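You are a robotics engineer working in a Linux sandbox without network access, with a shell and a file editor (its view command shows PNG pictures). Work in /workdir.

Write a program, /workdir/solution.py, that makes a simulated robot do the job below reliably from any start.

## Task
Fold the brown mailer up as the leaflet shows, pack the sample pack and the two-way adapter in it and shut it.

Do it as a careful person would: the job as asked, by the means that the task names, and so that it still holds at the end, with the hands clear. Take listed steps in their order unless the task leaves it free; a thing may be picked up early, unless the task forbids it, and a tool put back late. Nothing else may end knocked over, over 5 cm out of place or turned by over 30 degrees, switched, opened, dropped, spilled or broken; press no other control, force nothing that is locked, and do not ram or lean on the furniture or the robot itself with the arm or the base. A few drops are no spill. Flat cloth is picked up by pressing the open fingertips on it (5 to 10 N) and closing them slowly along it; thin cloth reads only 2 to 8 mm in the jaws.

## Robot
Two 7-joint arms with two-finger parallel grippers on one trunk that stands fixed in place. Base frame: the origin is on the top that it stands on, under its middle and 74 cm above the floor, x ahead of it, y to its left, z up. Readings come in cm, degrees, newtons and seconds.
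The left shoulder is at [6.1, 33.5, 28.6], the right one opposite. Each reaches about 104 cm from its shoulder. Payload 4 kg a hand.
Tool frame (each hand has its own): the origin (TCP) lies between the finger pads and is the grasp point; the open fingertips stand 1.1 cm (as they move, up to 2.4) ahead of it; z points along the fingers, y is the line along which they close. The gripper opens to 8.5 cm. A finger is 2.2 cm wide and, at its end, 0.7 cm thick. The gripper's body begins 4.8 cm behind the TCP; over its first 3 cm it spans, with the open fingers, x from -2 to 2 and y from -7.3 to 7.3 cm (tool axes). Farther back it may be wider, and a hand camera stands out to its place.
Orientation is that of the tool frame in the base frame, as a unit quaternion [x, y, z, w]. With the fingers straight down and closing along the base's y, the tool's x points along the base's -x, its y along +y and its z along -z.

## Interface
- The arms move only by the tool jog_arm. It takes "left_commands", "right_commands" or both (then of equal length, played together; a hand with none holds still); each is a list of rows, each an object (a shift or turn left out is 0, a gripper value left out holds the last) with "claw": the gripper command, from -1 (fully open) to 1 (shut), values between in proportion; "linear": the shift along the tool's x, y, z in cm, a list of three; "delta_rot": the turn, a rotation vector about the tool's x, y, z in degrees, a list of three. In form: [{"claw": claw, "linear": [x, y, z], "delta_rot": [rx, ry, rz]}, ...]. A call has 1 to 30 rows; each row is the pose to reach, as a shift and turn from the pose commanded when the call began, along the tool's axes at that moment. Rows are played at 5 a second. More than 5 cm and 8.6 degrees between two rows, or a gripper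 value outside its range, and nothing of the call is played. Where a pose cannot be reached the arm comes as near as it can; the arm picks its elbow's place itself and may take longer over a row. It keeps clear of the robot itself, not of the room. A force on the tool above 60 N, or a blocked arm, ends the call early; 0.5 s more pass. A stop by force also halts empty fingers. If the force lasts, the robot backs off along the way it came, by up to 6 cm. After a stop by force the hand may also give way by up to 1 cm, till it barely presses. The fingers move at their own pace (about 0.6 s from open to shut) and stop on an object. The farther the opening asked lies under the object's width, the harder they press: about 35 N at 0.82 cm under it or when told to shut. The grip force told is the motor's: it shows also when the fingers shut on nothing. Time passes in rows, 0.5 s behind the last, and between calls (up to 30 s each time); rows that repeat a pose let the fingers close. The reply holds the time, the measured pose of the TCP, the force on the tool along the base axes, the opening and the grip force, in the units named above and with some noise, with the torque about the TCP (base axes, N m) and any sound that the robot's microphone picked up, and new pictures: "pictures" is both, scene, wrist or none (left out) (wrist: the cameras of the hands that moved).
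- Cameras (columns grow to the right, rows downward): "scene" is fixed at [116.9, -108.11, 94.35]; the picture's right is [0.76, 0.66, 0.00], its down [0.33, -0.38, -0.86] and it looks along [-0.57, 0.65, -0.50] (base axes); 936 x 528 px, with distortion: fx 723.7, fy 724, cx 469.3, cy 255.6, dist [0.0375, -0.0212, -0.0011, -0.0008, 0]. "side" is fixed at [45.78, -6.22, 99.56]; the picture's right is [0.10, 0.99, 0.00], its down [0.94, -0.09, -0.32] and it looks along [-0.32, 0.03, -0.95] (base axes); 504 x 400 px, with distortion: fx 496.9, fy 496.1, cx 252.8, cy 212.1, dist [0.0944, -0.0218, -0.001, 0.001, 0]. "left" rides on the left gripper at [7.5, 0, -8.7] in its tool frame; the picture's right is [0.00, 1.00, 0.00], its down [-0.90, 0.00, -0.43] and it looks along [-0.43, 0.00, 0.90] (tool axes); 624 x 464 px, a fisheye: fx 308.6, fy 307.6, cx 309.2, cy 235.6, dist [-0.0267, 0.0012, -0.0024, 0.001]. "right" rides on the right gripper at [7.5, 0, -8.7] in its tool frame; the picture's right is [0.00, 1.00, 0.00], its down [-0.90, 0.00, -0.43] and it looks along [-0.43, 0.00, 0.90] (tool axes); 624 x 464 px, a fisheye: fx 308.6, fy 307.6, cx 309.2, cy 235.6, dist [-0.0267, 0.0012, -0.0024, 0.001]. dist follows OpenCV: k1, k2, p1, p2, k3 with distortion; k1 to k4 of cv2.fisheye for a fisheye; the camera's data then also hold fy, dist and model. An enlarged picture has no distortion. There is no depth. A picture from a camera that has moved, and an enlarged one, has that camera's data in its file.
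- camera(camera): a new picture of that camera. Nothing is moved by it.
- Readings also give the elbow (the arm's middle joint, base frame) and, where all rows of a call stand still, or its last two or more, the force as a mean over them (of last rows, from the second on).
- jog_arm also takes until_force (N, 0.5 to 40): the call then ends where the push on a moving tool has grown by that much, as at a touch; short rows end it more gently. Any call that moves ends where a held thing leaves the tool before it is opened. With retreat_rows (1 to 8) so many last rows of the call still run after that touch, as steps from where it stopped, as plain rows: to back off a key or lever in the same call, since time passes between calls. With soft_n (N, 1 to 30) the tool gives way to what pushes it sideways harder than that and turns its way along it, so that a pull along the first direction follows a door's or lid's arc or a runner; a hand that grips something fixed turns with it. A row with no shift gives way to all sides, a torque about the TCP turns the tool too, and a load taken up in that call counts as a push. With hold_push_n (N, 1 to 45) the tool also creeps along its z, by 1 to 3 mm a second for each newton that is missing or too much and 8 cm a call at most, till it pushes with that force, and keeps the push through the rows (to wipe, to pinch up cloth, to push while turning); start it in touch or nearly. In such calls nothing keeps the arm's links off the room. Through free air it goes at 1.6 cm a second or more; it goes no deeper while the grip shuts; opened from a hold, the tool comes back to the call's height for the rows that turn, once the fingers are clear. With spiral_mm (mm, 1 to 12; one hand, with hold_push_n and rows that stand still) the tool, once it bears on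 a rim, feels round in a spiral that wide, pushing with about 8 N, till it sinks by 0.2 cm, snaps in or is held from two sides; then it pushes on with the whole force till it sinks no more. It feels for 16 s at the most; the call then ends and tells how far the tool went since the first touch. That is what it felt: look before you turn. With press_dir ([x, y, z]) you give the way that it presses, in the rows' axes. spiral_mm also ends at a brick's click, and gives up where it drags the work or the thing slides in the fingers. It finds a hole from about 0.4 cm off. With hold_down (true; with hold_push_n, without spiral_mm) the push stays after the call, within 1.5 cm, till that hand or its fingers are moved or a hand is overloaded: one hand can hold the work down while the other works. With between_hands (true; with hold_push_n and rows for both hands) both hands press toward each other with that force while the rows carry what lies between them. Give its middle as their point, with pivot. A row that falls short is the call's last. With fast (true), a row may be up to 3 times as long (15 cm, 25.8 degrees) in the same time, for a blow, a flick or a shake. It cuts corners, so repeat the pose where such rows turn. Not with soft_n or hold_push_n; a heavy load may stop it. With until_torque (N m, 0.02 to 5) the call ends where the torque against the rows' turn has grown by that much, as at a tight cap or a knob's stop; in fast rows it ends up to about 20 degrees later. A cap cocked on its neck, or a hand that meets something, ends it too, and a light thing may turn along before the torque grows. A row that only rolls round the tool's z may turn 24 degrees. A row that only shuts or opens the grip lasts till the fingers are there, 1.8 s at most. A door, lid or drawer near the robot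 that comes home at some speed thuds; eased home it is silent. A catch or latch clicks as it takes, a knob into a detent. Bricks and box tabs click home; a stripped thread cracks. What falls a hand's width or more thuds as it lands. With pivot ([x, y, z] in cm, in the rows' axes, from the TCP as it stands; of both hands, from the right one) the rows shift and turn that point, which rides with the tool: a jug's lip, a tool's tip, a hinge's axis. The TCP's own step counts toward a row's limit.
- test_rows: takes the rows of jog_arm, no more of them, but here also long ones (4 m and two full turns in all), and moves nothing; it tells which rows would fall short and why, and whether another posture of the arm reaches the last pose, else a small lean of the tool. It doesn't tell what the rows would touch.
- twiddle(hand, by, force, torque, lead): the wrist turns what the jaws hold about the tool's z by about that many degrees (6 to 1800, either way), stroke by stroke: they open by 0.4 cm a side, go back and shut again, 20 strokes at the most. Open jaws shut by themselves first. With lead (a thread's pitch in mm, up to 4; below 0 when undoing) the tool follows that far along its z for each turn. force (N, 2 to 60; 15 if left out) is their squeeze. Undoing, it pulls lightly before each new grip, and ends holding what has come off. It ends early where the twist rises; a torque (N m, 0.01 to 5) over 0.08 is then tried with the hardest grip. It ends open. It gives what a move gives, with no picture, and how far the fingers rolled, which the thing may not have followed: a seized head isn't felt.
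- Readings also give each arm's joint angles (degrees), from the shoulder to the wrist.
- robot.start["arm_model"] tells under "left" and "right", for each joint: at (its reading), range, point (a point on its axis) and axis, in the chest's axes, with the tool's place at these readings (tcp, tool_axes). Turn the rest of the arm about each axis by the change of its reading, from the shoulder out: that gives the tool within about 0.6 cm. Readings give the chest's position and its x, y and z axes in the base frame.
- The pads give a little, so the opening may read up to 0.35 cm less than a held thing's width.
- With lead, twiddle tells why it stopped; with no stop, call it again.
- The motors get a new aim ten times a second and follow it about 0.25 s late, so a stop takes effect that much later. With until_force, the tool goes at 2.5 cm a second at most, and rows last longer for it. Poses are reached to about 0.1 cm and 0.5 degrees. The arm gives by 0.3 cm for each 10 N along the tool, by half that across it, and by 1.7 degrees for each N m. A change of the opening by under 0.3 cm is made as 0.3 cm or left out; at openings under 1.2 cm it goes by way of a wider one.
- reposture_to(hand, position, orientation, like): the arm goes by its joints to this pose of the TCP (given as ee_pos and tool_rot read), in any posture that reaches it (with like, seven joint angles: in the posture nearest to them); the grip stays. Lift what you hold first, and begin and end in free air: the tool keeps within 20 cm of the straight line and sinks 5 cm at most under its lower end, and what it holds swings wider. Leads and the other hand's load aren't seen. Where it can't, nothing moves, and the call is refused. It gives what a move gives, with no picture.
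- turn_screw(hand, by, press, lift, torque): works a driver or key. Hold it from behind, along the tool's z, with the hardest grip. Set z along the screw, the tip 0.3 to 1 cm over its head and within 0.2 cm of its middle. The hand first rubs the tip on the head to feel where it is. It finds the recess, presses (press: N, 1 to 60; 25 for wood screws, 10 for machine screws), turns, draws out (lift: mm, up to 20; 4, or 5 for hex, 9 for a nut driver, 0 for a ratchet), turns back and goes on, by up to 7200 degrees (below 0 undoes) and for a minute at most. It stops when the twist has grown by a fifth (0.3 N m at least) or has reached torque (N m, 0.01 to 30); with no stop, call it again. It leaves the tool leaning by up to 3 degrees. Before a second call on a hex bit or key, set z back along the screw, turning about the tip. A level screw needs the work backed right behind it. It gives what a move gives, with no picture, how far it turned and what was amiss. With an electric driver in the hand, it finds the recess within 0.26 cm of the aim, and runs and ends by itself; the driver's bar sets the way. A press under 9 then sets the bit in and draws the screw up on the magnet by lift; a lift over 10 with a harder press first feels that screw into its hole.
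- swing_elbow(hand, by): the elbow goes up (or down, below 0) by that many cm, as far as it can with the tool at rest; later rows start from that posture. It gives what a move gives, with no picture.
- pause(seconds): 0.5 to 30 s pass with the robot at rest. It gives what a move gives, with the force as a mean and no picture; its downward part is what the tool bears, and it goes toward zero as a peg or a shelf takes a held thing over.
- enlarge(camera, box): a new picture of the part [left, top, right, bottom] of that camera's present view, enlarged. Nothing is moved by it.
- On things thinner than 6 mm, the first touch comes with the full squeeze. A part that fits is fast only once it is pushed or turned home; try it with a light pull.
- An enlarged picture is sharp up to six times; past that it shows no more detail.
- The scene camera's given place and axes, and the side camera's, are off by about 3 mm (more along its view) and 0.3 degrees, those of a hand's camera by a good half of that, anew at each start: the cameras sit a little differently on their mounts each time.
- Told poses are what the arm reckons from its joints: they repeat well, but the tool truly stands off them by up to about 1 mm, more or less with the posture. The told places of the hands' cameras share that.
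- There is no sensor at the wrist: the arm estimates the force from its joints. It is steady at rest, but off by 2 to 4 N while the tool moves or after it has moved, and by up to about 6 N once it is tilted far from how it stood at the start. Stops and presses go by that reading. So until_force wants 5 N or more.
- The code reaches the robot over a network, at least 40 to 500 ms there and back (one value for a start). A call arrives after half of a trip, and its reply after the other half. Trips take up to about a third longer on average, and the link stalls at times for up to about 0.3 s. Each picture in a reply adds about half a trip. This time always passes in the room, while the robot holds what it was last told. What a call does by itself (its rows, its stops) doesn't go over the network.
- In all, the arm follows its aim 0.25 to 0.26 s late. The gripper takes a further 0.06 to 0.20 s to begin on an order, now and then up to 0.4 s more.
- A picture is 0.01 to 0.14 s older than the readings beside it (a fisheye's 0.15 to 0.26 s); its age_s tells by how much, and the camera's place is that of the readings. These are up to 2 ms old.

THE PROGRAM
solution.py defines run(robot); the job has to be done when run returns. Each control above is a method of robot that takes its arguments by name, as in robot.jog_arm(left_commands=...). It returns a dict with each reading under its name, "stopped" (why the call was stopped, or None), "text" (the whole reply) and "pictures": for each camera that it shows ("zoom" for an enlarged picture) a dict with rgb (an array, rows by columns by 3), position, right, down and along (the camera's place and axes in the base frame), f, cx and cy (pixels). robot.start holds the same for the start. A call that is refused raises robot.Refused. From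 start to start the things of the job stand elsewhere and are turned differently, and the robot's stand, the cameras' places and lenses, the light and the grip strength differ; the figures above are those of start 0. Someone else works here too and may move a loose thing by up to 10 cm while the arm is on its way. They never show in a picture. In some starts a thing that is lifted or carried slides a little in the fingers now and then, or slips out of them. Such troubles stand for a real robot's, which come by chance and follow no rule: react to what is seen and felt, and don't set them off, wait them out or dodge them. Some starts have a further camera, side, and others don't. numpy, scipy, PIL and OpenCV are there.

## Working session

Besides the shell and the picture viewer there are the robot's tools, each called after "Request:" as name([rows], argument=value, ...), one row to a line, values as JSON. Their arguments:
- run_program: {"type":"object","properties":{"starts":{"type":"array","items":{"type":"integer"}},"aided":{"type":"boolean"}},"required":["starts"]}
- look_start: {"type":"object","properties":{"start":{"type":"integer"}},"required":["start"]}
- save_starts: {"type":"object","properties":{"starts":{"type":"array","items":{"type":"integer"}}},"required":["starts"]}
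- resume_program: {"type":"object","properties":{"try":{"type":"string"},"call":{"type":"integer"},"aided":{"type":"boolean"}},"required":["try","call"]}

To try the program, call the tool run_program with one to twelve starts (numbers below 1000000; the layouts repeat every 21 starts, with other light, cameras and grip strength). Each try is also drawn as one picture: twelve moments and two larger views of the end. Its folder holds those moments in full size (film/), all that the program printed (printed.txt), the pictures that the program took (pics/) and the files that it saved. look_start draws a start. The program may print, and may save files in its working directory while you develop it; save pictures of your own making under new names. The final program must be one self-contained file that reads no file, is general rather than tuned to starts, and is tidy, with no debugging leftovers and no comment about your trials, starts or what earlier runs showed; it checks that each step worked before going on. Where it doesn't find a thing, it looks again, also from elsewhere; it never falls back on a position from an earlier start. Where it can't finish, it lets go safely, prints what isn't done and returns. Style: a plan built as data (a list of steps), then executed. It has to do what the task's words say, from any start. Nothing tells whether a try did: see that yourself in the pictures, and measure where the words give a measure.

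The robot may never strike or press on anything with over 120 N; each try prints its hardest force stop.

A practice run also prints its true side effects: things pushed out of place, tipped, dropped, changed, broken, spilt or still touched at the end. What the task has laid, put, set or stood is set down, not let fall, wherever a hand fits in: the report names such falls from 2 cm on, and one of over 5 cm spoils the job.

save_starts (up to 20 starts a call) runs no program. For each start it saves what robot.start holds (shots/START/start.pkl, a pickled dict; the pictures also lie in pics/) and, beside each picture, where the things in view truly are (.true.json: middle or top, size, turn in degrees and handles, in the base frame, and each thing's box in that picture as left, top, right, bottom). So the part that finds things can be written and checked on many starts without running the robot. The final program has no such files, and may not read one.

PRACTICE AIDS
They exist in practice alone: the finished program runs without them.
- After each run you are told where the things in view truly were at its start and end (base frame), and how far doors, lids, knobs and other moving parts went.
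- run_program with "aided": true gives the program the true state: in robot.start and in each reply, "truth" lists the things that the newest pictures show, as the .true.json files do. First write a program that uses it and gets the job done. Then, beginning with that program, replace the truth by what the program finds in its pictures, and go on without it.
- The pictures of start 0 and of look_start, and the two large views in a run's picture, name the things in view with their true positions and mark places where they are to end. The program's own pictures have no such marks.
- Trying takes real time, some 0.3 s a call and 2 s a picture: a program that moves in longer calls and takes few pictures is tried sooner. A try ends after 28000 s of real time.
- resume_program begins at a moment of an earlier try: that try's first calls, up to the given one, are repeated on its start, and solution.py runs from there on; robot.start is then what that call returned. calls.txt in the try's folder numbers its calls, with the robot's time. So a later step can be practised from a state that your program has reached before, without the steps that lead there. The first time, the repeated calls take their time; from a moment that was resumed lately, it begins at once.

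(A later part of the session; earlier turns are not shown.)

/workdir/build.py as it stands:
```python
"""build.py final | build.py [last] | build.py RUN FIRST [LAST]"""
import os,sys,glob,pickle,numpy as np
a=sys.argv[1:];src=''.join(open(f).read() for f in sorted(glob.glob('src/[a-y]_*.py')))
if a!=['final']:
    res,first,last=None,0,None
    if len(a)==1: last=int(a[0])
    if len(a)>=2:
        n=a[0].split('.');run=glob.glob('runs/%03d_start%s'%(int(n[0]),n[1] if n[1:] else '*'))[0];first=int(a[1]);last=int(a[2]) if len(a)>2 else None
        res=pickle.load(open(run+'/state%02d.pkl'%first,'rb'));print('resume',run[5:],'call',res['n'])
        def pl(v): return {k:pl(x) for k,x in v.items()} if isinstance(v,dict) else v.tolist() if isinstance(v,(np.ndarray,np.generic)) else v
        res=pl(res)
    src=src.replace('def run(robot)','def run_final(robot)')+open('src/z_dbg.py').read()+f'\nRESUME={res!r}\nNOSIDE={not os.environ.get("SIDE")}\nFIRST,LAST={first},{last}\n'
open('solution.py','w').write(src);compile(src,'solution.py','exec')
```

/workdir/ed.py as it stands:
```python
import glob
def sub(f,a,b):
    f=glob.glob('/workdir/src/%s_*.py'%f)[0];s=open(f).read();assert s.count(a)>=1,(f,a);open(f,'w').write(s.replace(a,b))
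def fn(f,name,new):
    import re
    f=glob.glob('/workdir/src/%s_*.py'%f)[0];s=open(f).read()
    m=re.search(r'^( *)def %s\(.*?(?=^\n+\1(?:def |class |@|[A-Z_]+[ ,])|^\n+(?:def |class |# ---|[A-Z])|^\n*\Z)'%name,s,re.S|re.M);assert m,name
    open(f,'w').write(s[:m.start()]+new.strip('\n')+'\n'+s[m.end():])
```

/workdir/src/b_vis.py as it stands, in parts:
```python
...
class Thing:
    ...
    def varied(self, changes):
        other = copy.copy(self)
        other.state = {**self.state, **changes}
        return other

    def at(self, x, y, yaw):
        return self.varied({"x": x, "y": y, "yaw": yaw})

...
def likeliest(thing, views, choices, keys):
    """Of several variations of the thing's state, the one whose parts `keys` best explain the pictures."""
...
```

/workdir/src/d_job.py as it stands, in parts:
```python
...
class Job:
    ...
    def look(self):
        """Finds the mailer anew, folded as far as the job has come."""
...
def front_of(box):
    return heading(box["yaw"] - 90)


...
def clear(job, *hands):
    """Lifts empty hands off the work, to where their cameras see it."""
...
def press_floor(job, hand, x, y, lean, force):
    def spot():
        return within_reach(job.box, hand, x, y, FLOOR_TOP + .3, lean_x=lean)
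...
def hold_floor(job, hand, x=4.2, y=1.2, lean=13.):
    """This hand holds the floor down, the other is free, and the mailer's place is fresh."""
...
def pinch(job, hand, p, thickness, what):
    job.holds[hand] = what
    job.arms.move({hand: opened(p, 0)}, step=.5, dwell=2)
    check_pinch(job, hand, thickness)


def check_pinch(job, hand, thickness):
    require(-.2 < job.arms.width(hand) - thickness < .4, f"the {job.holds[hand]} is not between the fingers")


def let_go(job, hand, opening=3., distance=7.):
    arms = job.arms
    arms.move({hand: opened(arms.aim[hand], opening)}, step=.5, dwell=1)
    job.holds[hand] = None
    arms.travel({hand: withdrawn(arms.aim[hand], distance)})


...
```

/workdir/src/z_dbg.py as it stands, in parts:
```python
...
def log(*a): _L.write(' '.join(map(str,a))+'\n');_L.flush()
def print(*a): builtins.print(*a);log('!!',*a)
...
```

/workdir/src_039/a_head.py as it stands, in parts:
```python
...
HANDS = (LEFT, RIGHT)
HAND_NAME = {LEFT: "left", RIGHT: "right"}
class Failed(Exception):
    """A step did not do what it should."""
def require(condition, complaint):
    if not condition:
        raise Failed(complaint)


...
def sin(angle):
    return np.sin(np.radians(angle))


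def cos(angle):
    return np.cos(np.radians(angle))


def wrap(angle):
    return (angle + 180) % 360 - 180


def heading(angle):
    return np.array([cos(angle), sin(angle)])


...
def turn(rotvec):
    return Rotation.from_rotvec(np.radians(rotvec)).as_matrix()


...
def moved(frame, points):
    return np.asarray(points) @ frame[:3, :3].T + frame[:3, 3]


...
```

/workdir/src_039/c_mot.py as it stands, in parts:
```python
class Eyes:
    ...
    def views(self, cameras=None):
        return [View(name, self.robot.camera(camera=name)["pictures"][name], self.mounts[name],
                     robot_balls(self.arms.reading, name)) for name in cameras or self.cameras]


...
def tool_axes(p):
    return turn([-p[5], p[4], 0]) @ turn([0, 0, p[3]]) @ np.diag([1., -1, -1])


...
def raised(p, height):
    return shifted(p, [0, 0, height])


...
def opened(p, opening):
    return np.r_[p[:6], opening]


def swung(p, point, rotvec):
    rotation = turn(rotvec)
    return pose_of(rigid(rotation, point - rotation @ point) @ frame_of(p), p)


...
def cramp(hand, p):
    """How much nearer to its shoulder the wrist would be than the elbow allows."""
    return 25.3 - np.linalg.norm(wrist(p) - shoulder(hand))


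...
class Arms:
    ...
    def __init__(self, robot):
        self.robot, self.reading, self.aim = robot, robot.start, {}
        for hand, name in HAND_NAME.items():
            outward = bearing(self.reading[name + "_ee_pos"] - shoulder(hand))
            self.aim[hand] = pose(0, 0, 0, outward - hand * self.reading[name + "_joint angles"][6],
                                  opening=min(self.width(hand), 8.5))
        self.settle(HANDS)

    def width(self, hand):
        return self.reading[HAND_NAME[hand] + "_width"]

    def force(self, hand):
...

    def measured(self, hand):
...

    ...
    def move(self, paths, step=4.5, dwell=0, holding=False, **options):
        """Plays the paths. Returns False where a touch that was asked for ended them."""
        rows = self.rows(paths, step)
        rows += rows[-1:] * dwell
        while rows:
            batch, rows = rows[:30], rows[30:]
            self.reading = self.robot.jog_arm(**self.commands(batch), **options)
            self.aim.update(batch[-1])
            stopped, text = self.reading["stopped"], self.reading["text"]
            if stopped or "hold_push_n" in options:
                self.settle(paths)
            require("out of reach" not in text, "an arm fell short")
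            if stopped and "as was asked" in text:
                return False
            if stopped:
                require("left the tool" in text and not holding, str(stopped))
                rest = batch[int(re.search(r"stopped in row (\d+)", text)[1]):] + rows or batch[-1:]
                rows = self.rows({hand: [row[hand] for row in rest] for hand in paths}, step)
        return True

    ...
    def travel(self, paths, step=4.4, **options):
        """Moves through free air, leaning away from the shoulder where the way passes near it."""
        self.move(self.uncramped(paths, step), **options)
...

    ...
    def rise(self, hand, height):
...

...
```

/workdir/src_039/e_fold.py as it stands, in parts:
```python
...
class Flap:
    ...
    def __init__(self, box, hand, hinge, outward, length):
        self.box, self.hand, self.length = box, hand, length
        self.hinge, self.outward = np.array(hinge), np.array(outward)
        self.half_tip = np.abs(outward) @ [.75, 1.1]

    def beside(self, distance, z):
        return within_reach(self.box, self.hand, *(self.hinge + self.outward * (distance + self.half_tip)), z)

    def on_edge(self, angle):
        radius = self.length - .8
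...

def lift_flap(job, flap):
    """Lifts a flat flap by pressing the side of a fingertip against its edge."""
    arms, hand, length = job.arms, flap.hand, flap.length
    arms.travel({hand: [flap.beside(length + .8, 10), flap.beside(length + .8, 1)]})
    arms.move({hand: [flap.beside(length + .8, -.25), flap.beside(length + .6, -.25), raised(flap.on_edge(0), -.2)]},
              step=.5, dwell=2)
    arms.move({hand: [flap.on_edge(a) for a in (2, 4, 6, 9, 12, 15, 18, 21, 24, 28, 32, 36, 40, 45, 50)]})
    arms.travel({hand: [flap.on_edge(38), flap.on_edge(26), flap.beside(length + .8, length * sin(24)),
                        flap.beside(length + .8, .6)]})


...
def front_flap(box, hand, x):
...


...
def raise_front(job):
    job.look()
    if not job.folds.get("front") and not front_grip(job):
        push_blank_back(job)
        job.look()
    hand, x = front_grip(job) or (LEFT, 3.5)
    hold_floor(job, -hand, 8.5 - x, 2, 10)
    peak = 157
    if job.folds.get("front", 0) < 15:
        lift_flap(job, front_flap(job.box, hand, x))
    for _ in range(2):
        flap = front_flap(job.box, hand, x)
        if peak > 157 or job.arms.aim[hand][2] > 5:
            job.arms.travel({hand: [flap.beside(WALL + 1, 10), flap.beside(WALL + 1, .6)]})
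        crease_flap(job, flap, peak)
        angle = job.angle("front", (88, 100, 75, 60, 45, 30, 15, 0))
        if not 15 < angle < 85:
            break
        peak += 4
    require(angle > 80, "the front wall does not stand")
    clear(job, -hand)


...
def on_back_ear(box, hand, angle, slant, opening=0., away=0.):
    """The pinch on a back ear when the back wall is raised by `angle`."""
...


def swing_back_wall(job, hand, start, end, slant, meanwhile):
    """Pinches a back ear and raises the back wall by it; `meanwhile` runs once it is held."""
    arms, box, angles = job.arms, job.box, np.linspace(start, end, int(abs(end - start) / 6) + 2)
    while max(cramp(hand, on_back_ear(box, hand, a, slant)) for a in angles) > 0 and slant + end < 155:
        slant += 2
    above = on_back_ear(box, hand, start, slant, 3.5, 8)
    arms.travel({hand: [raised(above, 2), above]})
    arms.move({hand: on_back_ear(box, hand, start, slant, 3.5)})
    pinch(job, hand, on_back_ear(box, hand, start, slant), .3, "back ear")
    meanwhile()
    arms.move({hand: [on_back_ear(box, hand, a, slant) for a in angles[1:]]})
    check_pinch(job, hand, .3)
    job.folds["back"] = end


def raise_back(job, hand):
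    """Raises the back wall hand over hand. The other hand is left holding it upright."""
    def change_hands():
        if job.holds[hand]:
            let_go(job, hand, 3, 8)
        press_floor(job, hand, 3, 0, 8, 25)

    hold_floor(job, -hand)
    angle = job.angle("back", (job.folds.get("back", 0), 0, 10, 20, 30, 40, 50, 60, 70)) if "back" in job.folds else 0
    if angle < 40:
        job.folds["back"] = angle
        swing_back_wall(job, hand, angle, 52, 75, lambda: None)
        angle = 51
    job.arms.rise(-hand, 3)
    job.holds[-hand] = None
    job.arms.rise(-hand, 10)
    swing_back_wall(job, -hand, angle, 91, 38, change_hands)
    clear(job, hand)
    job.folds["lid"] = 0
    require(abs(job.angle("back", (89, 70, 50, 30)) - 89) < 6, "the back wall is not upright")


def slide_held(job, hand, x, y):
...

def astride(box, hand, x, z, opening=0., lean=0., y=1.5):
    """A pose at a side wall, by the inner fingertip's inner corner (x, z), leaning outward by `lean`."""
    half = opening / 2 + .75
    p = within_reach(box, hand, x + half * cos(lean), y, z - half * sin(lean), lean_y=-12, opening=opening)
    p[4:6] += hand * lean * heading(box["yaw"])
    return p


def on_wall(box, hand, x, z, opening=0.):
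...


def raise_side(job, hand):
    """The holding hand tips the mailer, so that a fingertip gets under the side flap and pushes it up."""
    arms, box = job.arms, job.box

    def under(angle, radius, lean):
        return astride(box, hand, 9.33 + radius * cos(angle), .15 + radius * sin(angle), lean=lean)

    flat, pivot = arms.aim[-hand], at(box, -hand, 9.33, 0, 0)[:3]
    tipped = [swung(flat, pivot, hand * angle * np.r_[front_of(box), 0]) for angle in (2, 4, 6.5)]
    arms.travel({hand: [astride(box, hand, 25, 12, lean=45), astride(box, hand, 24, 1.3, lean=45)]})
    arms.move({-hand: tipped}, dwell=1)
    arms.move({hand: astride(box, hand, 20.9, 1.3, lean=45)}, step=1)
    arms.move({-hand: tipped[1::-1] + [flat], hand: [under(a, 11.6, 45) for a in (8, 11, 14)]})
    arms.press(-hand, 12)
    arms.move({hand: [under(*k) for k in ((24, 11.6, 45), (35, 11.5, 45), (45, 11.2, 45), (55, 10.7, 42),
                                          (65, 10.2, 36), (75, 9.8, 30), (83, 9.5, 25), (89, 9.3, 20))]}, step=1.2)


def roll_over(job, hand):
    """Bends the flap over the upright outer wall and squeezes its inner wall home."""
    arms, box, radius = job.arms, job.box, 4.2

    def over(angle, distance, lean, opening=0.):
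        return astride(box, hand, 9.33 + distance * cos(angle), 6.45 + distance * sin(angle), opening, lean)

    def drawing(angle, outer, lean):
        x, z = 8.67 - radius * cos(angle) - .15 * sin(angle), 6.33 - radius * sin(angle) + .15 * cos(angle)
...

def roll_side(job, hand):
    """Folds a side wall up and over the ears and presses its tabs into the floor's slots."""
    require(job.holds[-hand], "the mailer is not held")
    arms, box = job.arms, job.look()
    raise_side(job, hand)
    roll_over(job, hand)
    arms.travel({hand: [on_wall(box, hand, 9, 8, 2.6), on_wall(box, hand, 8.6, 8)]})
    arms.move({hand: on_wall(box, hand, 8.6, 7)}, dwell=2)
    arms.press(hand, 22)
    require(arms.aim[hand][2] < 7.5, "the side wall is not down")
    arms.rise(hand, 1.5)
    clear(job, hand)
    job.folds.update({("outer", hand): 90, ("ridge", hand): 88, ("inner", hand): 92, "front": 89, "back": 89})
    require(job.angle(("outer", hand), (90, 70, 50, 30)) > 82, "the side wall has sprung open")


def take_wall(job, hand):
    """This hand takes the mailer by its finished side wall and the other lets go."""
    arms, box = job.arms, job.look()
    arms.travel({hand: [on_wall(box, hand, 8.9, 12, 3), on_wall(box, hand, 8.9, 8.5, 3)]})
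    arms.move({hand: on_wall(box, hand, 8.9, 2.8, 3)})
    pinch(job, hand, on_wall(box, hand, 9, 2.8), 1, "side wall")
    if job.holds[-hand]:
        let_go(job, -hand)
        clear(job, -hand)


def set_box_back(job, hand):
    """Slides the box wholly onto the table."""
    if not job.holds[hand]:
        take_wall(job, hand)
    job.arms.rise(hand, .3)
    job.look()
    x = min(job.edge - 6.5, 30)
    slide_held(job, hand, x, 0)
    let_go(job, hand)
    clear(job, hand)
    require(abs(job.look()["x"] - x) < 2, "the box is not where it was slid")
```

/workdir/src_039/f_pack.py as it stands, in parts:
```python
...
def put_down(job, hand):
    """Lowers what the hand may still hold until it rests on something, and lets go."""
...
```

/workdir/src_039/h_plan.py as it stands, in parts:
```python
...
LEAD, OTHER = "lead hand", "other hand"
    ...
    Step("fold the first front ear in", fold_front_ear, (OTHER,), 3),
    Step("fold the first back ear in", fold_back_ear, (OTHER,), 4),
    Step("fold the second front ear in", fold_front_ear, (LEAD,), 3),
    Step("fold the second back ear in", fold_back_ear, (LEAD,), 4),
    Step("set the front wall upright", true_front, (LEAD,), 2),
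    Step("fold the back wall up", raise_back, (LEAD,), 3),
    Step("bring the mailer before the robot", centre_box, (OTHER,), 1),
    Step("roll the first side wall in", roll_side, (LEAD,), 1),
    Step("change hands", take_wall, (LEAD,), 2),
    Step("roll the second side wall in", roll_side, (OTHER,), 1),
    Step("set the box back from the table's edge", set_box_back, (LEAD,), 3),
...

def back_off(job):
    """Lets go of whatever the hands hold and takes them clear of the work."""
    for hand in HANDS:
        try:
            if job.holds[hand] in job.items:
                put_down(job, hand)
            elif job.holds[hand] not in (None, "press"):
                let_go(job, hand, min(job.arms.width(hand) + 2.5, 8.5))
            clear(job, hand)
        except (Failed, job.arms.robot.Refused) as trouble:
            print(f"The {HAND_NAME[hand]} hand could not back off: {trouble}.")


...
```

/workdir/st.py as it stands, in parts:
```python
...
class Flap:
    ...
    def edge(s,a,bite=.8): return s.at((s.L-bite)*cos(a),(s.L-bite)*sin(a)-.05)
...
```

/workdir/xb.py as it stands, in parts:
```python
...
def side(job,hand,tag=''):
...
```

```bash
cd /workdir
cat > /tmp/e.py <<'E'
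import sys;sys.path.insert(0,'/workdir')
from ed import *
sub('e','''        self.half_tip = np.abs(outward) @ [.75, 1.1]
''','''        self.half_tip = np.abs(outward) @ [.75, 1.1]

    def push(self, force):
        """How hard a fingertip that feels this force pushes toward the hinge."""
        return (force @ turn([0, 0, self.box["yaw"]]))[:2] @ (self.outward * [self.hand, 1])
''')
fn('e','on_edge','''
    def on_edge(self, angle, radius):
        return self.beside(radius * cos(angle), radius * sin(angle) - .05)
''')
fn('e','lift_flap','''
def lift_flap(job, flap, force):
    """Lifts a flat flap by pressing the side of a fingertip against its edge."""
    arms, hand, length = job.arms, flap.hand, flap.length
    arms.travel({hand: [flap.beside(length + .8, 10), flap.beside(length + .8, 1)]})
    arms.move({hand: flap.beside(length + .8, -.2)}, step=.5, dwell=2)
    for radius in length - np.arange(.25, 1.2, .15):
        arms.move({hand: flap.beside(radius, -.2)}, step=.5, dwell=1)
        if flap.push(arms.force(hand)) > force:
            break
    arms.move({hand: [flap.on_edge(a, radius) for a in (1, 2, 4, 6, 9, 12, 15, 18, 21, 24, 28, 32, 36, 40, 45, 50)]})
    arms.travel({hand: [flap.on_edge(38, radius), flap.on_edge(26, radius),
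                        flap.beside(length + .8, length * sin(24)), flap.beside(length + .8, .6)]})
''')
sub('e','lift_flap(job, front_flap(job.box, hand, x))','lift_flap(job, front_flap(job.box, hand, x), 11)')
sub('e','    lift_flap(job, flap)\n','    lift_flap(job, flap, 8)\n')
fn('e','swing_back_wall','''
def take_back_ear(job, hand, start, end, slant):
    """Pinches a back ear. Returns the hand's pose for each angle of the back wall."""
    arms, box = job.arms, job.box
    while max(cramp(hand, on_back_ear(box, hand, a, slant)) for a in np.linspace(start, end, 8)) > 0 and slant + end < 155:
        slant += 2
    above = on_back_ear(box, hand, start, slant, 3.5, 8)
    arms.travel({hand: [raised(above, 2), above]})
    arms.move({hand: on_back_ear(box, hand, start, slant, 3.5)})
    pinch(job, hand, on_back_ear(box, hand, start, slant), .3, "back ear")


def swing_back_wall(job, hand, goal):
    """Turns the hand that holds a back ear about the back wall's hinge until the wall stands at the goal."""
    arms = job.arms
    for _ in range(3):
        hinge, axis = at(job.box, hand, 0, 5.9, .15)[:3], np.r_[heading(job.box["yaw"]), 0]
        way = goal - job.folds["back"]
        arms.move({hand: [swung(arms.aim[hand], hinge, a * axis) for a in np.linspace(0, way, 2 + int(abs(way) / 6))[1:]]})
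        check_pinch(job, hand, .3)
        if abs(job.angle("back", (goal - 1, goal - 10, goal - 25, goal - 45)) - goal) < 2.5:
            break
    require(abs(job.folds["back"] - goal) < 6, "the back wall does not follow the hand")
''')
sub('e','"""Pinches a back ear. Returns the hand\'s pose for each angle of the back wall."""','"""Pinches a back ear so that the arm can swing the back wall from `start` to `end`."""')
fn('e','raise_back','''
def raise_back(job, hand):
    """Raises the back wall hand over hand. The other hand is left holding it upright."""
    job.folds.setdefault("back", 0)
    if not job.holds[hand] and job.holds[-hand] != "back ear":
        hold_floor(job, -hand)
        angle = job.angle("back", (job.folds["back"], 0, 10, 20, 30, 40, 50))
        take_back_ear(job, hand, angle, 52, 75)
        swing_back_wall(job, hand, 52)
    if job.holds[-hand] != "back ear":
        clear(job, -hand)
        angle = job.angle("back", (job.folds["back"], 10, 20, 30, 40, 50, 60, 70))
        take_back_ear(job, -hand, angle, 91, 38 + max(51 - angle, 0))
    if job.holds[hand] == "back ear":
        let_go(job, hand, 3, 8)
    if not job.holds[hand]:
        press_floor(job, hand, 3, 0, 8, 25)
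    job.folds["back"] = job.box["back"]
    swing_back_wall(job, -hand, 90.5)
    clear(job, hand)
    job.folds["lid"] = 0
''')
fn('e','roll_over','''
def bend_over(job, hand):
    """Bends the flap over the upright outer wall and spreads the fingers across it."""
    def over(angle, distance, lean, opening=0.):
        return astride(job.box, hand, 9.33 + distance * cos(angle), 6.45 + distance * sin(angle), opening, lean)

    path = (100, 3, 15), (115, 2.8, 12), (130, 3, 9), (145, 3.8, 6), (158, 4.8, 3), (168, DRAW_RADIUS + 1.45, 0)
    job.arms.move({hand: [over(*k) for k in path]}, step=.6)
    job.arms.move({hand: over(168, DRAW_RADIUS + 1.45, 0, DRAW_RADIUS + 1.8)}, step=.5, dwell=1)


def gather_side(job, hand):
    """Pushes a creased side wall that stands half open upright, with the fingers spread across it."""
    def by_outer_finger(x, z, opening, lean):
        return astride(job.box, hand, x - (opening + .75) * cos(lean), z + (opening + .75) * sin(lean), opening, lean)

    job.arms.travel({hand: [by_outer_finger(19, 12, 8, 45), by_outer_finger(15, 3, 8, 45)]})
    path = (9.6, 3, 8, 45), (9.6, 3.6, 7, 32), (9.6, 4.3, 6, 18), (9.7, 4.8, 5.6, 6)
    job.arms.move({hand: [by_outer_finger(*k) for k in path]}, step=.8)


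def squeezing(box, hand, x, z, opening, lean=0.):
    half = opening / 2 + .75
    return astride(box, hand, x - half * cos(lean), z + half * sin(lean), opening, lean)


def squeeze_side(job, hand, first):
    """Draws the inner wall down from the angle `first` and squeezes it against the ears."""
    arms, box = job.arms, job.box

    def drawing(angle, outer, lean):
        x = 8.67 - DRAW_RADIUS * cos(angle) - .15 * sin(angle)
        z = 6.33 - DRAW_RADIUS * sin(angle) + .15 * cos(angle)
        return astride(box, hand, x - .75 * cos(lean), z + .75 * sin(lean), outer - x - 3.7 * sin(lean), lean)

    job.holds[hand] = "side flap"
    for part in (((2, 10.5, 0), (13, 10.4, 0)), ((24, 10.2, 0), (36, 9.9, -4)), ((46, 9.7, -8), (56, 9.6, -10)),
                 ((63, 9.55, -10),)):
        if part[0][0] >= first:
            arms.move({hand: [drawing(*k) for k in part]}, step=.5)
    for x, opening, lean in ((8.75, 1.9, -8), (8.85, 1.3, -6), (8.95, .7, -3), (9, 0, 0), (8.95, 0, 3), (9, 0, 0)):
        arms.move({hand: squeezing(box, hand, x, 2.85, opening, lean)}, step=.5, dwell=1)
    check_pinch(job, hand, 1)


def seat_tabs(job, hand):
    """Drags the pinched inner wall down into the floor's slots, then presses on the ridge till the tabs click."""
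    arms, box = job.arms, job.box
    pinched, top, clicks = arms.aim[hand], arms.measured(hand)[2], arms.clicks
    for depth in (1, 1.3, 1.6, 1.9, 2.2):
        arms.move({hand: raised(pinched, -depth)}, step=.4, dwell=1)
        if top - arms.measured(hand)[2] > .35:
            break
    slack = raised(pinched, arms.measured(hand)[2] - pinched[2] - .2)
    arms.move({hand: slack}, step=.5)
    for opening in (1.3, 2.6):
        arms.move({hand: opened(slack, opening)}, step=.5, dwell=1)
    job.holds[hand] = None
    arms.travel({hand: [on_wall(box, hand, 9, 8, 2.6), on_wall(box, hand, 8.35, 8)]})
    arms.move({hand: on_wall(box, hand, 8.35, 7)}, dwell=2)
    arms.press(hand, 25, rows=6)
    height = 7 + arms.aim[hand][2] - on_wall(box, hand, 8.35, 7)[2]
    arms.rise(hand, 1.5)
    clear(job, hand)
    return arms.clicks > clicks or 6 < height < 6.45


def side_state(job, hand):
    """Looks how far a side has been folded."""
    keys = [(part, hand) for part in ("outer", "ridge", "inner")]
    choices = [dict(zip(keys, angles)) for angles in SIDE_STATES.values()]
    job.views = job.eyes.views()
    box = likeliest(job.box.varied(job.folds), job.views, choices, keys)
    job.folds.update({key: box[key] for key in keys})
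    job.look()
    return list(SIDE_STATES)[choices.index({key: box[key] for key in keys})]
''')
sub('e','''def astride(''','''DRAW_RADIUS = 4.2
SIDE_STATES = {"shut": (90, 88, 92), "flat": (0, 0, 0), "lifted": (22, 0, 0), "raised": (50, 2, 2),
               "bent": (50, 40, 5), "creased": (52, 45, 65)}


def astride(''')
fn('e','raise_side','''
def raise_side(job, hand, flat):
    """Pushes a side flap upright. A flat one is tipped up by the holding hand, so that a fingertip gets under it."""
    arms, box = job.arms, job.box

    def under(angle, radius, lean):
        return astride(box, hand, 9.33 + radius * cos(angle), .15 + radius * sin(angle), lean=lean)

    arms.travel({hand: [astride(box, hand, 25, 12, lean=45), astride(box, hand, 24, 1.3, lean=45)]})
    if flat:
        level, pivot = arms.aim[-hand], at(box, -hand, 9.33, 0, 0)[:3]
        tipped = [swung(level, pivot, hand * angle * np.r_[front_of(box), 0]) for angle in (2, 4, 6.5)]
        arms.move({-hand: tipped}, dwell=1)
        arms.move({hand: astride(box, hand, 20.9, 1.3, lean=45)}, step=1)
        arms.move({-hand: tipped[1::-1] + [level], hand: [under(a, 11.6, 45) for a in (8, 11, 14)]})
        arms.press(-hand, 12)
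    path = ((14, 11.6, 45), (24, 11.6, 45), (35, 11.5, 45), (45, 11.2, 45), (55, 10.7, 42), (65, 10.2, 36),
            (75, 9.8, 30), (83, 9.5, 25), (89, 9.3, 20))
    arms.move({hand: [under(*k) for k in path]}, step=1.2)
''')
fn('e','roll_side','''
def roll_side(job, hand):
    """Folds a side wall up and over the ears and presses its tabs into the floor's slots."""
    require(job.holds[-hand], "the mailer is not held")
    state = side_state(job, hand)
    if state == "shut":
        pinch_wall(job, hand, "side flap")
    elif state == "creased":
        gather_side(job, hand)
        squeeze_side(job, hand, 24)
    else:
        raise_side(job, hand, state == "flat")
        bend_over(job, hand)
        squeeze_side(job, hand, 0)
    seated = seat_tabs(job, hand)
    require(side_state(job, hand) == "shut", "the side wall has sprung open")
    require(seated, "the tabs are not in their slots")
    job.folds.update({"front": 89, "back": 89})
''')
fn('e','take_wall','''
def pinch_wall(job, hand, what):
    arms, box = job.arms, job.box
    arms.travel({hand: [on_wall(box, hand, 8.9, 12, 3), on_wall(box, hand, 8.9, 8.5, 3)]})
    arms.move({hand: on_wall(box, hand, 8.9, 2.8, 3)})
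    pinch(job, hand, on_wall(box, hand, 9, 2.8), 1, what)


def take_wall(job, hand):
    """This hand takes the mailer by its finished side wall and the other lets go."""
    if not job.holds[hand]:
        job.look()
        pinch_wall(job, hand, "side wall")
    if job.holds[-hand]:
        let_go(job, -hand)
        clear(job, -hand)
''')
sub('e','''    if not job.holds[hand]:
        take_wall(job, hand)
    job.arms.rise''','''    take_wall(job, hand)
    job.arms.rise''')
fn('c','press','''
    def press(self, hand, force, rows=3):
        """Presses straight down and keeps pressing until the hand is moved."""
        down = tool_axes(self.aim[hand]).T @ [0, 0, -1]
        self.move({hand: self.aim[hand]}, dwell=rows, hold_push_n=force, hold_down=True, press_dir=down.tolist())
''')
sub('c','self.robot, self.reading, self.aim = robot, robot.start, {}','self.robot, self.reading, self.aim, self.clicks = robot, robot.start, {}, 0')
sub('c','''            if stopped or "hold_push_n" in options:''','''            self.clicks += text.count("click")
            if stopped or "hold_push_n" in options:''')
sub('d','''    job.look()
    require(np.linalg.norm((spot() - job.arms.aim[hand])[:2]) < 1.5, "the mailer has moved")''','''    job.look()
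    if np.linalg.norm((spot() - job.arms.aim[hand])[:2]) > 1.5:
        clear(job, hand)
        raise Failed("the mailer has moved")''')
fn('h','back_off','''
def steadies(job, hand):
    """Whether the hand keeps the half-folded mailer in shape."""
    return job.holds[hand] == "press" or job.holds[hand] in ("back ear", "side wall") and .1 < job.arms.width(hand) < 1.4


def back_off(job, hands):
    """Lets go of whatever the hands hold and takes them clear of the work."""
    for hand in hands:
        try:
            if job.holds[hand] in job.items:
                put_down(job, hand)
            elif job.holds[hand] not in (None, "press"):
                let_go(job, hand, min(job.arms.width(hand) + 2.5, 8.5))
            clear(job, hand)
        except (Failed, job.arms.robot.Refused) as trouble:
            print(f"The {HAND_NAME[hand]} hand could not back off: {trouble}.")
''')
sub('h','''            back_off(job)
    return False''','''            back_off(job, [hand for hand in HANDS if not steadies(job, hand)])
    back_off(job, HANDS)
    return False''')
sub('h','fold_back_ear, (OTHER,), 4','fold_back_ear, (OTHER,), 6');sub('h','fold_back_ear, (LEAD,), 4','fold_back_ear, (LEAD,), 6')
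sub('h','roll_side, (LEAD,), 1','roll_side, (LEAD,), 4');sub('h','roll_side, (OTHER,), 1','roll_side, (OTHER,), 4')
sub('h','raise_back, (LEAD,), 3','raise_back, (LEAD,), 4')
E
python3 /tmp/e.py && cat > x3.py <<'E'
def experiment(job,key):
    arms=job.arms;hand=-job.lead
    arms.aim[-hand]=arms.measured(-hand)
    p=arms.aim[hand];p[3]=job.saved_aim[hand][3]+wrap(p[3]-job.saved_aim[hand][3])
    log('state',side_state(job,hand))
    roll_side(job,hand);side(job,hand,'end')
    hand=-hand
    take_wall(job,-hand);roll_side(job,hand);side(job,hand,'end')
E
python3 xb.py x3.py 40.13:12:234; grep -n "def swing_back_wall" -A14 src/e_fold.py | head -30
```

```text
resume 040_start13 call 234 t 322.2
251:def swing_back_wall(job, hand, goal):
252-    """Turns the hand that holds a back ear about the back wall's hinge until the wall stands at the goal."""
253-    arms = job.arms
254-    for _ in range(3):
255-        hinge, axis = at(job.box, hand, 0, 5.9, .15)[:3], np.r_[heading(job.box["yaw"]), 0]
256-        way = goal - job.folds["back"]
257-        arms.move({hand: [swung(arms.aim[hand], hinge, a * axis) for a in np.linspace(0, way, 2 + int(abs(way) / 6))[1:]]})
258-        check_pinch(job, hand, .3)
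259-        if abs(job.angle("back", (goal - 1, goal - 10, goal - 25, goal - 45)) - goal) < 2.5:
260-            break
261-    require(abs(job.folds["back"] - goal) < 6, "the back wall does not follow the hand")
262-
263-
264-def raise_back(job, hand):
265-    """Raises the back wall hand over hand. The other hand is left holding it upright."""
```

Request:
resume_program(try="040_start13", call=234, aided=true)

```text
start 13: the program ran to its end; ended at 399 s after 76 calls; force stops 0; side effects: mailer right side is still touched; mailer right inner is still touched; picture: runs/043_start13/film.png
truly, at the start (base frame, cm): brown mailer middle [23.5, -3.8, 0.2], turned 87.0 degrees; sample pack middle [0.7, -21.6, 1.0], turned -39.0 degrees; brown mailer inside top [23.1, -3.8, 0.3], turned 87.0 degrees; two-way adapter middle [13.0, 21.1, 1.0], turned 81.0 degrees; brown mailer right front ear middle [32.9, 7.3, 0.2], turned to -0.0 degrees (shut 90.0, open 0.0); brown mailer left front ear middle [31.8, -15.9, 0.2], turned to -0.0 degrees (shut 90.0, open 0.0); brown mailer right inner wall middle [24.4, 15.6, 0.2], turned to 0.0 degrees (shut 90.0, open 0.0); brown mailer right wall top middle [24.3, 12.1, 0.2], turned to 0.0 degrees (shut 90.0, open 0.0); brown mailer right outer wall middle [24.1, 8.7, 0.2], turned to -0.0 degrees (shut 90.0, open 0.0); brown mailer front wall middle [32.5, -4.3, 0.2], turned to 0.0 degrees (shut 90.0, open 0.0); brown mailer left inner wall middle [22.5, -23.2, 0.2], turned to 0.0 degrees (shut 90.0, open 0.0); brown mailer left wall top middle [22.7, -19.8, 0.2], turned to 0.0 degrees (shut 90.0, open 0.0); brown mailer left outer wall middle [22.8, -16.3, 0.2], turned to -0.0 degrees (shut 90.0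, open 0.0); brown mailer right back ear middle [15.1, 8.2, 0.2], turned to 0.0 degrees (shut 90.0, open 0.0); brown mailer back wall middle [14.4, -3.4, 0.2], turned to -0.0 degrees (shut 90.0, open 0.0); brown mailer left back ear middle [14.0, -15.0, 0.2], turned to 0.0 degrees (shut 90.0, open 0.0)
truly, at the end (base frame, cm): brown mailer middle [35.5, -0.1, 0.2], turned 90.0 degrees; sample pack middle [0.7, -21.6, 1.0], turned -39.0 degrees; brown mailer inside top [35.1, -0.1, 0.3], turned 90.0 degrees; two-way adapter middle [13.0, 21.1, 1.0], turned 81.0 degrees; brown mailer right wall top middle [35.6, 8.9, 6.4], turned to 93.7 degrees (shut 90.0, open 0.0); brown mailer right outer wall middle [35.6, 9.2, 3.3], turned to 89.9 degrees (shut 90.0, open 0.0); brown mailer right inner wall middle [35.6, 8.6, 3.3], turned to 86.8 degrees (shut 90.0, open 0.0); brown mailer right front ear middle [38.9, 8.9, 3.2], turned to 89.6 degrees (shut 90.0, open 0.0); brown mailer right back ear middle [32.2, 8.9, 3.2], turned to 89.6 degrees (shut 90.0, open 0.0); brown mailer right lid wing middle [29.4, 10.5, 12.3], turned to 0.1 degrees (shut 90.0, open 0.0); brown mailer front wall middle [41.5, -0.1, 3.3], turned to 89.2 degrees (shut 90.0, open 0.0); brown mailer back wall middle [29.6, -0.1, 3.3], turned to 89.2 degrees (shut 90.0, open 0.0); brown mailer left lid wing middle [29.3, -10.6, 12.3], turned to 0.1 degrees (shut 90.0, open 0.0); brown mailer lid middle [29.4, -0.1, 12.2], turned to -0.7 degrees (shut 90.0, open 0.0); brown mailer left wall top middle [35.5, -9.1, 6.4], turned to 93.6 degrees (shut 90.0, open 0.0); brown mailer left outer wall middle [35.5, -9.5, 3.3], turned to 89.6 degrees (shut 90.0, open 0.0)
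truly, parts that move: brown mailer right front ear turns from 90 (shut) to 0 (open) degrees: -0 at the start, -0 to 91.9 on the way, 89.6 at the end; brown mailer left front ear turns from 90 (shut) to 0 (open) degrees: -0 at the start, -0 to 89.8 on the way, 89.5 at the end; brown mailer right inner wall turns from 90 (shut) to 0 (open) degrees: 0 at the start, 0 to 117.1 on the way, 86.8 at the end; brown mailer right wall top turns from 90 (shut) to 0 (open) degrees: 0 at the start, 0 to 94.9 on the way, 93.7 at the end; brown mailer right outer wall turns from 90 (shut) to 0 (open) degrees: -0 at the start, -0 to 90.5 on the way, 89.9 at the end; brown mailer front wall turns from 90 (shut) to 0 (open) degrees: 0 at the start, 0 to 89.2 on the way, 89.2 at the end; brown mailer left inner wall turns from 90 (shut) to 0 (open) degrees: 0 at the start, 0 to 108.1 on the way, 85.5 at the end; brown mailer left wall top turns from 90 (shut) to 0 (open) degrees: 0 at the start, 0 to 94.9 on the way, 93.6 at the end
```

```bash
cd /workdir; python3 sm.py 43.13 s 0 | cut -c1-130
```

```text
== 0 experiment 40.13:12:234
L 1 #240 side_state<experiment s0.85 err -0.04,-0.05,-0.5 lid-3
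state bent
L 2 #246 side_state<roll_side s0.89 err -0.04,-0.06,-0.5
. #247 t330 gather_side<roll_side fw=85 bw=83 feL=84 beL=85 OL=52 TL=44 IL=64 feR=90 beR=90 OR=90 TR=73 IR=108 b@[35.5,-0.1,0.2] 9
. #248 t333 gather_side<roll_side feL=89 beL=89 OL=88 TL=47
. #249 t334 squeeze_side<roll_side OL=85 TL=55 IL=74
. #250 t336 squeeze_side<roll_side OL=88 TL=62 IL=84
. #251 t337 squeeze_side<roll_side TL=65 IL=88
. #252 t338 squeeze_side<roll_side feL=92 beL=91 OL=90 TL=70 IL=102
. #253 t339 squeeze_side<roll_side LF(-0,4,4)w1.5 IL=107
. #254 t340 squeeze_side<roll_side feL=90 TL=67 IL=113
. #255 t342 squeeze_side<roll_side beL=90 TL=65 IL=115
. #256 t342 squeeze_side<roll_side TL=62 IL=117
. #257 t344 squeeze_side<roll_side TL=65 IL=115
. #258 t345 seat_tabs<roll_side LF(-5,4,26)w0.9 
. #259 t346 seat_tabs<roll_side LF(-5,4,31)w1.0 TL=77 IL=104
. #260 t347 seat_tabs<roll_side LF(-4,5,32)w1.0 TL=80 IL=101 heard: click, click
. #266 t356 press<seat_tabs TL=95 IL=86
. #267 t357 rise<seat_tabs TR=74
. #268 t360 clear<seat_tabs fw=87 bw=86 IR=106
L 3 #274 side_state<roll_side s0.93 err -0.05,-0.12,-0.2
S end 89.5 93.8 85.5 tab 8.58 -0.07 z 17.02/17.02 F [-0. -1. -0.] w 8.48 0.0 False
L 4 #277 take_wall<experiment s0.94 err -0.05,-0.11,-0.2
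. #281 t369 let_go<take_wall IR=104
L 5 #289 side_state<roll_side s0.96 err 0.00,-0.05,-0.6
. #292 t381 pinch<pinch_wall TR=76
. #293 t382 seat_tabs<roll_side RF(-3,-2,23)w1.0 
. #294 t383 seat_tabs<roll_side RF(-4,-2,29)w1.0 TR=82 IR=99 heard: click, click
. #295 t384 seat_tabs<roll_side RF(-5,-3,32)w1.0 
. #296 t385 seat_tabs<roll_side RF(-4,-4,32)w1.0 fw=89
. #298 t388 seat_tabs<roll_side IR=97
. #302 t394 press<seat_tabs TR=95 IR=86
. #303 t395 rise<seat_tabs b@[35.5,-0.3,0.3] 90/1
. #304 t398 clear<seat_tabs bw=89 b@[35.5,-0.1,0.2] 90/0
L 6 #310 side_state<roll_side s0.96 err 0.01,-0.09,-0.6
S end 89.6 93.6 85.5 tab 8.56 -0.07 z 17.11/17.11 F [-1. -1.  0.] w 8.53 0.1 False
END 
```

```bash
cd /workdir && python3 - <<'E'
from ed import *
sub('e','''SIDE_STATES = {"shut": (90, 88, 92), "flat": (0, 0, 0), "lifted": (22, 0, 0), "raised": (50, 2, 2),
               "bent": (50, 40, 5), "creased": (52, 45, 65)}''','''SIDE_STATES = {"shut": (90, 90, 90), "flat": (0, 0, 0), "creased": (52, 45, 65), "lifted": (22, 0, 0),
               "raised": (50, 2, 2), "bent": (50, 40, 5)}''')
E
python3 build.py
```

```text
(no output)
```

Request:
run_program(starts=[1,2,3,6,13,14,15,17,18,19], aided=true)

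```text
start 1: the program ran to its end; ended at 615 s after 426 calls; force stops 0; side effects: none; picture: runs/044_start1/film.png
truly, at the start (base frame, cm): brown mailer middle [23.4, 5.0, 0.2], turned 103.0 degrees; sample pack middle [2.4, -20.2, 1.0], turned -86.0 degrees; brown mailer inside top [23.0, 4.9, 0.3], turned 103.0 degrees; two-way adapter middle [16.7, 35.3, 1.0], turned 62.0 degrees; brown mailer left front ear middle [34.8, -4.3, 0.2], turned to -0.0 degrees (shut 90.0, open 0.0); brown mailer front wall middle [32.2, 7.0, 0.2], turned to 0.0 degrees (shut 90.0, open 0.0); brown mailer left outer wall middle [26.3, -7.2, 0.2], turned to -0.0 degrees (shut 90.0, open 0.0); brown mailer left wall top middle [27.1, -10.6, 0.2], turned to 0.0 degrees (shut 90.0, open 0.0); brown mailer left inner wall middle [27.9, -13.9, 0.2], turned to 0.0 degrees (shut 90.0, open 0.0); brown mailer right front ear middle [29.5, 18.3, 0.2], turned to -0.0 degrees (shut 90.0, open 0.0); brown mailer left back ear middle [17.4, -8.4, 0.2], turned to 0.0 degrees (shut 90.0, open 0.0); brown mailer back wall middle [14.6, 2.9, 0.2], turned to -0.0 degrees (shut 90.0, open 0.0); brown mailer right outer wall middle [20.6, 17.1, 0.2], turned to -0.0 degrees (shut 90.0, open 0.0); brown mailer right wall top middle [19.8, 20.5, 0.2], turned to 0.0 degrees (shut 90.0, open 0.0); brown mailer right inner wall middle [19.0, 23.8, 0.2], turned to 0.0 degrees (shut 90.0, open 0.0); brown mailer right back ear middle [12.1, 14.2, 0.2], turned to 0.0 degrees (shut 90.0, open 0.0)
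truly, at the end (base frame, cm): brown mailer middle [28.5, -0.4, 0.2], turned 84.0 degrees; sample pack middle [28.3, -3.5, 1.3], turned 177.0 degrees; brown mailer inside top [28.1, -0.3, 0.3], turned 84.0 degrees; two-way adapter middle [30.0, 3.1, 1.3], turned -7.0 degrees; brown mailer right lid wing middle [28.4, 8.2, 10.5], turned to 82.3 degrees (shut 90.0, open 0.0); brown mailer left lid wing middle [26.6, -8.7, 10.5], turned to 82.6 degrees (shut 90.0, open 0.0); brown mailer right wall top middle [29.4, 8.6, 6.4], turned to 93.5 degrees (shut 90.0, open 0.0); brown mailer left wall top middle [27.5, -9.3, 6.4], turned to 92.6 degrees (shut 90.0, open 0.0); brown mailer right outer wall middle [29.4, 8.9, 3.3], turned to 89.6 degrees (shut 90.0, open 0.0); brown mailer left front ear middle [30.8, -9.7, 3.2], turned to 89.5 degrees (shut 90.0, open 0.0); brown mailer left outer wall middle [27.5, -9.7, 3.3], turned to 89.6 degrees (shut 90.0, open 0.0); brown mailer right inner wall middle [29.4, 8.2, 3.3], turned to 85.9 degrees (shut 90.0, open 0.0); brown mailer right front ear middle [32.7, 8.3, 3.2], turned to 89.5 degrees (shut 90.0, open 0.0); brown mailer left inner wall middle [27.6, -9.0, 3.3], turned to 86.8 degrees (shut 90.0, open 0.0); brown mailer right back ear middle [26.2, 8.9, 3.1], turned to 89.5 degrees (shut 90.0, open 0.0); brown mailer tuck flap middle [29.5, -0.5, 19.0], turned to -0.0 degrees (shut 90.0, open 0.0)
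truly, parts that move: brown mailer left front ear turns from 90 (shut) to 0 (open) degrees: -0 at the start, -50.4 to 146.6 on the way, 89.5 at the end; brown mailer front wall turns from 90 (shut) to 0 (open) degrees: 0 at the start, 0 to 152.7 on the way, 89.5 at the end; brown mailer left outer wall turns from 90 (shut) to 0 (open) degrees: -0 at the start, -0 to 90.4 on the way, 89.6 at the end; brown mailer left wall top turns from 90 (shut) to 0 (open) degrees: 0 at the start, 0 to 98.3 on the way, 92.6 at the end; brown mailer left inner wall turns from 90 (shut) to 0 (open) degrees: 0 at the start, 0 to 111.1 on the way, 86.8 at the end; brown mailer right front ear turns from 90 (shut) to 0 (open) degrees: -0 at the start, -50.4 to 147.7 on the way, 89.5 at the end; brown mailer left back ear turns from 90 (shut) to 0 (open) degrees: 0 at the start, 0 to 145.6 on the way, 89.5 at the end; brown mailer back wall turns from 90 (shut) to 0 (open) degrees: -0 at the start, -0 to 91.2 on the way, 91.2 at the end
Trouble with 'fold the lid's wings in': an arm fell short.

start 2: the program ran to its end; ended at 556 s after 396 calls; force stops 1, the hardest at 60 N; side effects: none; picture: runs/044_start2/film.png
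truly, at the start (base frame, cm): brown mailer middle [24.1, 10.6, 0.2], turned 93.0 degrees; sample pack middle [25.6, -25.4, 1.0], turned 106.0 degrees; brown mailer inside top [23.7, 10.6, 0.3], turned 93.0 degrees; two-way adapter middle [27.3, 41.7, 1.0], turned 15.0 degrees; brown mailer left front ear middle [33.7, -0.4, 0.2], turned to -0.0 degrees (shut 90.0, open 0.0); brown mailer left wall top middle [25.1, -5.3, 0.2], turned to 0.0 degrees (shut 90.0, open 0.0); brown mailer left outer wall middle [24.9, -1.8, 0.2], turned to -0.0 degrees (shut 90.0, open 0.0); brown mailer left inner wall middle [25.3, -8.7, 0.2], turned to 0.0 degrees (shut 90.0, open 0.0); brown mailer front wall middle [33.1, 11.2, 0.2], turned to 0.0 degrees (shut 90.0, open 0.0); brown mailer left back ear middle [15.9, -1.5, 0.2], turned to 0.0 degrees (shut 90.0, open 0.0); brown mailer back wall middle [15.1, 10.1, 0.2], turned to -0.0 degrees (shut 90.0, open 0.0); brown mailer right front ear middle [32.3, 22.8, 0.2], turned to -0.0 degrees (shut 90.0, open 0.0); brown mailer right outer wall middle [23.4, 23.1, 0.2], turned to -0.0 degrees (shut 90.0, open 0.0); brown mailer left lid wing middle [6.8, -1.0, 0.2], turned to 0.0 degrees (shut 90.0, open 0.0); brown mailer right inner wall middle [23.0, 30.0, 0.2], turned to 0.0 degrees (shut 90.0, open 0.0)
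truly, at the end (base frame, cm): brown mailer middle [28.3, -0.6, 0.2], turned 80.0 degrees; sample pack middle [25.6, -25.4, 1.0], turned 106.0 degrees; brown mailer inside top [27.9, -0.5, 0.3], turned 80.0 degrees; two-way adapter middle [27.3, 41.7, 1.0], turned 15.0 degrees; brown mailer right lid wing middle [24.3, 10.8, 12.3], turned to 0.0 degrees (shut 90.0, open 0.0); brown mailer left lid wing middle [20.7, -10.0, 12.3], turned to 0.4 degrees (shut 90.0, open 0.0); brown mailer right wall top middle [29.8, 8.3, 6.4], turned to 93.7 degrees (shut 90.0, open 0.0); brown mailer left wall top middle [26.7, -9.5, 6.4], turned to 92.5 degrees (shut 90.0, open 0.0); brown mailer right outer wall middle [29.9, 8.6, 3.3], turned to 89.6 degrees (shut 90.0, open 0.0); brown mailer left front ear middle [30.0, -10.0, 3.2], turned to 89.5 degrees (shut 90.0, open 0.0); brown mailer right inner wall middle [29.7, 7.9, 3.3], turned to 85.6 degrees (shut 90.0, open 0.0); brown mailer right back ear middle [26.6, 8.8, 3.2], turned to 89.5 degrees (shut 90.0, open 0.0); brown mailer left outer wall middle [26.7, -9.8, 3.3], turned to 89.6 degrees (shut 90.0, open 0.0); brown mailer left inner wall middle [26.8, -9.1, 3.3], turned to 86.8 degrees (shut 90.0, open 0.0); brown mailer right front ear middle [33.1, 7.7, 3.2], turned to 89.5 degrees (shut 90.0, open 0.0); brown mailer tuck flap middle [22.6, 0.4, 20.7], turned to -0.0 degrees (shut 90.0, open 0.0)
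truly, parts that move: brown mailer left front ear turns from 90 (shut) to 0 (open) degrees: -0 at the start, -44.3 to 146.2 on the way, 89.5 at the end; brown mailer left wall top turns from 90 (shut) to 0 (open) degrees: 0 at the start, 0 to 97.3 on the way, 92.5 at the end; brown mailer left outer wall turns from 90 (shut) to 0 (open) degrees: -0 at the start, -0 to 90.4 on the way, 89.6 at the end; brown mailer left inner wall turns from 90 (shut) to 0 (open) degrees: 0 at the start, 0 to 111.7 on the way, 86.8 at the end; brown mailer front wall turns from 90 (shut) to 0 (open) degrees: 0 at the start, 0 to 151.1 on the way, 89.4 at the end; brown mailer left back ear turns from 90 (shut) to 0 (open) degrees: 0 at the start, 0 to 144.9 on the way, 89.5 at the end; brown mailer back wall turns from 90 (shut) to 0 (open) degrees: -0 at the start, -0 to 90.9 on the way, 89.6 at the end; brown mailer right front ear turns from 90 (shut) to 0 (open) degrees: -0 at the start, -44.3 to 151.8 on the way, 89.5 at the end
Trouble with 'pack the sample pack': a finger has landed on the sample pack.
Trouble with 'pack the sample pack': a finger has landed on the sample pack.
Trouble with 'pack the sample pack': a finger has landed on the sample pack.
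Trouble with 'pack the sample pack': a finger has landed on the sample pack.
Trouble with 'pack the sample pack': stopped in row 2 (right hand): the force on the tool passed its limit at 60 N (the readings are from after the stop); the commanded pose is now the measured one.
Trouble with 'pack the sample pack': a finger has landed on the sample pack.

start 3: the program ran to its end; ended at 559 s after 422 calls; force stops 0; side effects: none; picture: runs/044_start3/film.png
truly, at the start (base frame, cm): brown mailer middle [18.3, -4.1, 0.2], turned 56.0 degrees; sample pack middle [23.7, -30.0, 1.0], turned 92.0 degrees; brown mailer inside top [18.0, -3.9, 0.3], turned 56.0 degrees; two-way adapter middle [20.6, 29.5, 1.0], turned 39.0 degrees; brown mailer right front ear middle [32.2, 0.5, 0.2], turned to -0.0 degrees (shut 90.0, open 0.0); brown mailer right inner wall middle [29.1, 12.0, 0.2], turned to 0.0 degrees (shut 90.0, open 0.0); brown mailer right wall top middle [27.2, 9.1, 0.2], turned to 0.0 degrees (shut 90.0, open 0.0); brown mailer right outer wall middle [25.3, 6.3, 0.2], turned to -0.0 degrees (shut 90.0, open 0.0); brown mailer front wall middle [25.8, -9.2, 0.2], turned to 0.0 degrees (shut 90.0, open 0.0); brown mailer right back ear middle [17.4, 10.5, 0.2], turned to 0.0 degrees (shut 90.0, open 0.0); brown mailer left front ear middle [19.2, -18.7, 0.2], turned to -0.0 degrees (shut 90.0, open 0.0)
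truly, at the end (base frame, cm): brown mailer middle [29.0, 0.1, 0.2], turned 90.0 degrees; sample pack middle [29.1, -3.1, 1.3], turned -179.0 degrees; brown mailer inside top [28.6, 0.1, 0.3], turned 90.0 degrees; two-way adapter middle [30.0, 3.5, 1.3], turned -3.0 degrees; brown mailer right wall top middle [29.1, 9.1, 6.4], turned to 93.2 degrees (shut 90.0, open 0.0); brown mailer left wall top middle [29.0, -9.0, 6.4], turned to 93.7 degrees (shut 90.0, open 0.0); brown mailer right outer wall middle [29.1, 9.4, 3.3], turned to 89.6 degrees (shut 90.0, open 0.0); brown mailer right lid wing middle [28.9, 8.3, 4.0], turned to 89.0 degrees (shut 90.0, open 0.0); brown mailer left outer wall middle [29.0, -9.3, 3.3], turned to 89.6 degrees (shut 90.0, open 0.0); brown mailer left lid wing middle [28.8, -8.2, 4.0], turned to 87.9 degrees (shut 90.0, open 0.0); brown mailer right front ear middle [32.3, 9.1, 3.2], turned to 89.5 degrees (shut 90.0, open 0.0); brown mailer left front ear middle [32.3, -9.0, 3.2], turned to 89.5 degrees (shut 90.0, open 0.0); brown mailer right inner wall middle [29.1, 8.7, 3.3], turned to 86.1 degrees (shut 90.0, open 0.0); brown mailer left inner wall middle [29.0, -8.6, 3.3], turned to 86.6 degrees (shut 90.0, open 0.0); brown mailer right back ear middle [25.8, 9.1, 3.2], turned to 89.5 degrees (shut 90.0, open 0.0); brown mailer left back ear middle [25.7, -8.9, 3.2], turned to 89.5 degrees (shut 90.0, open 0.0)
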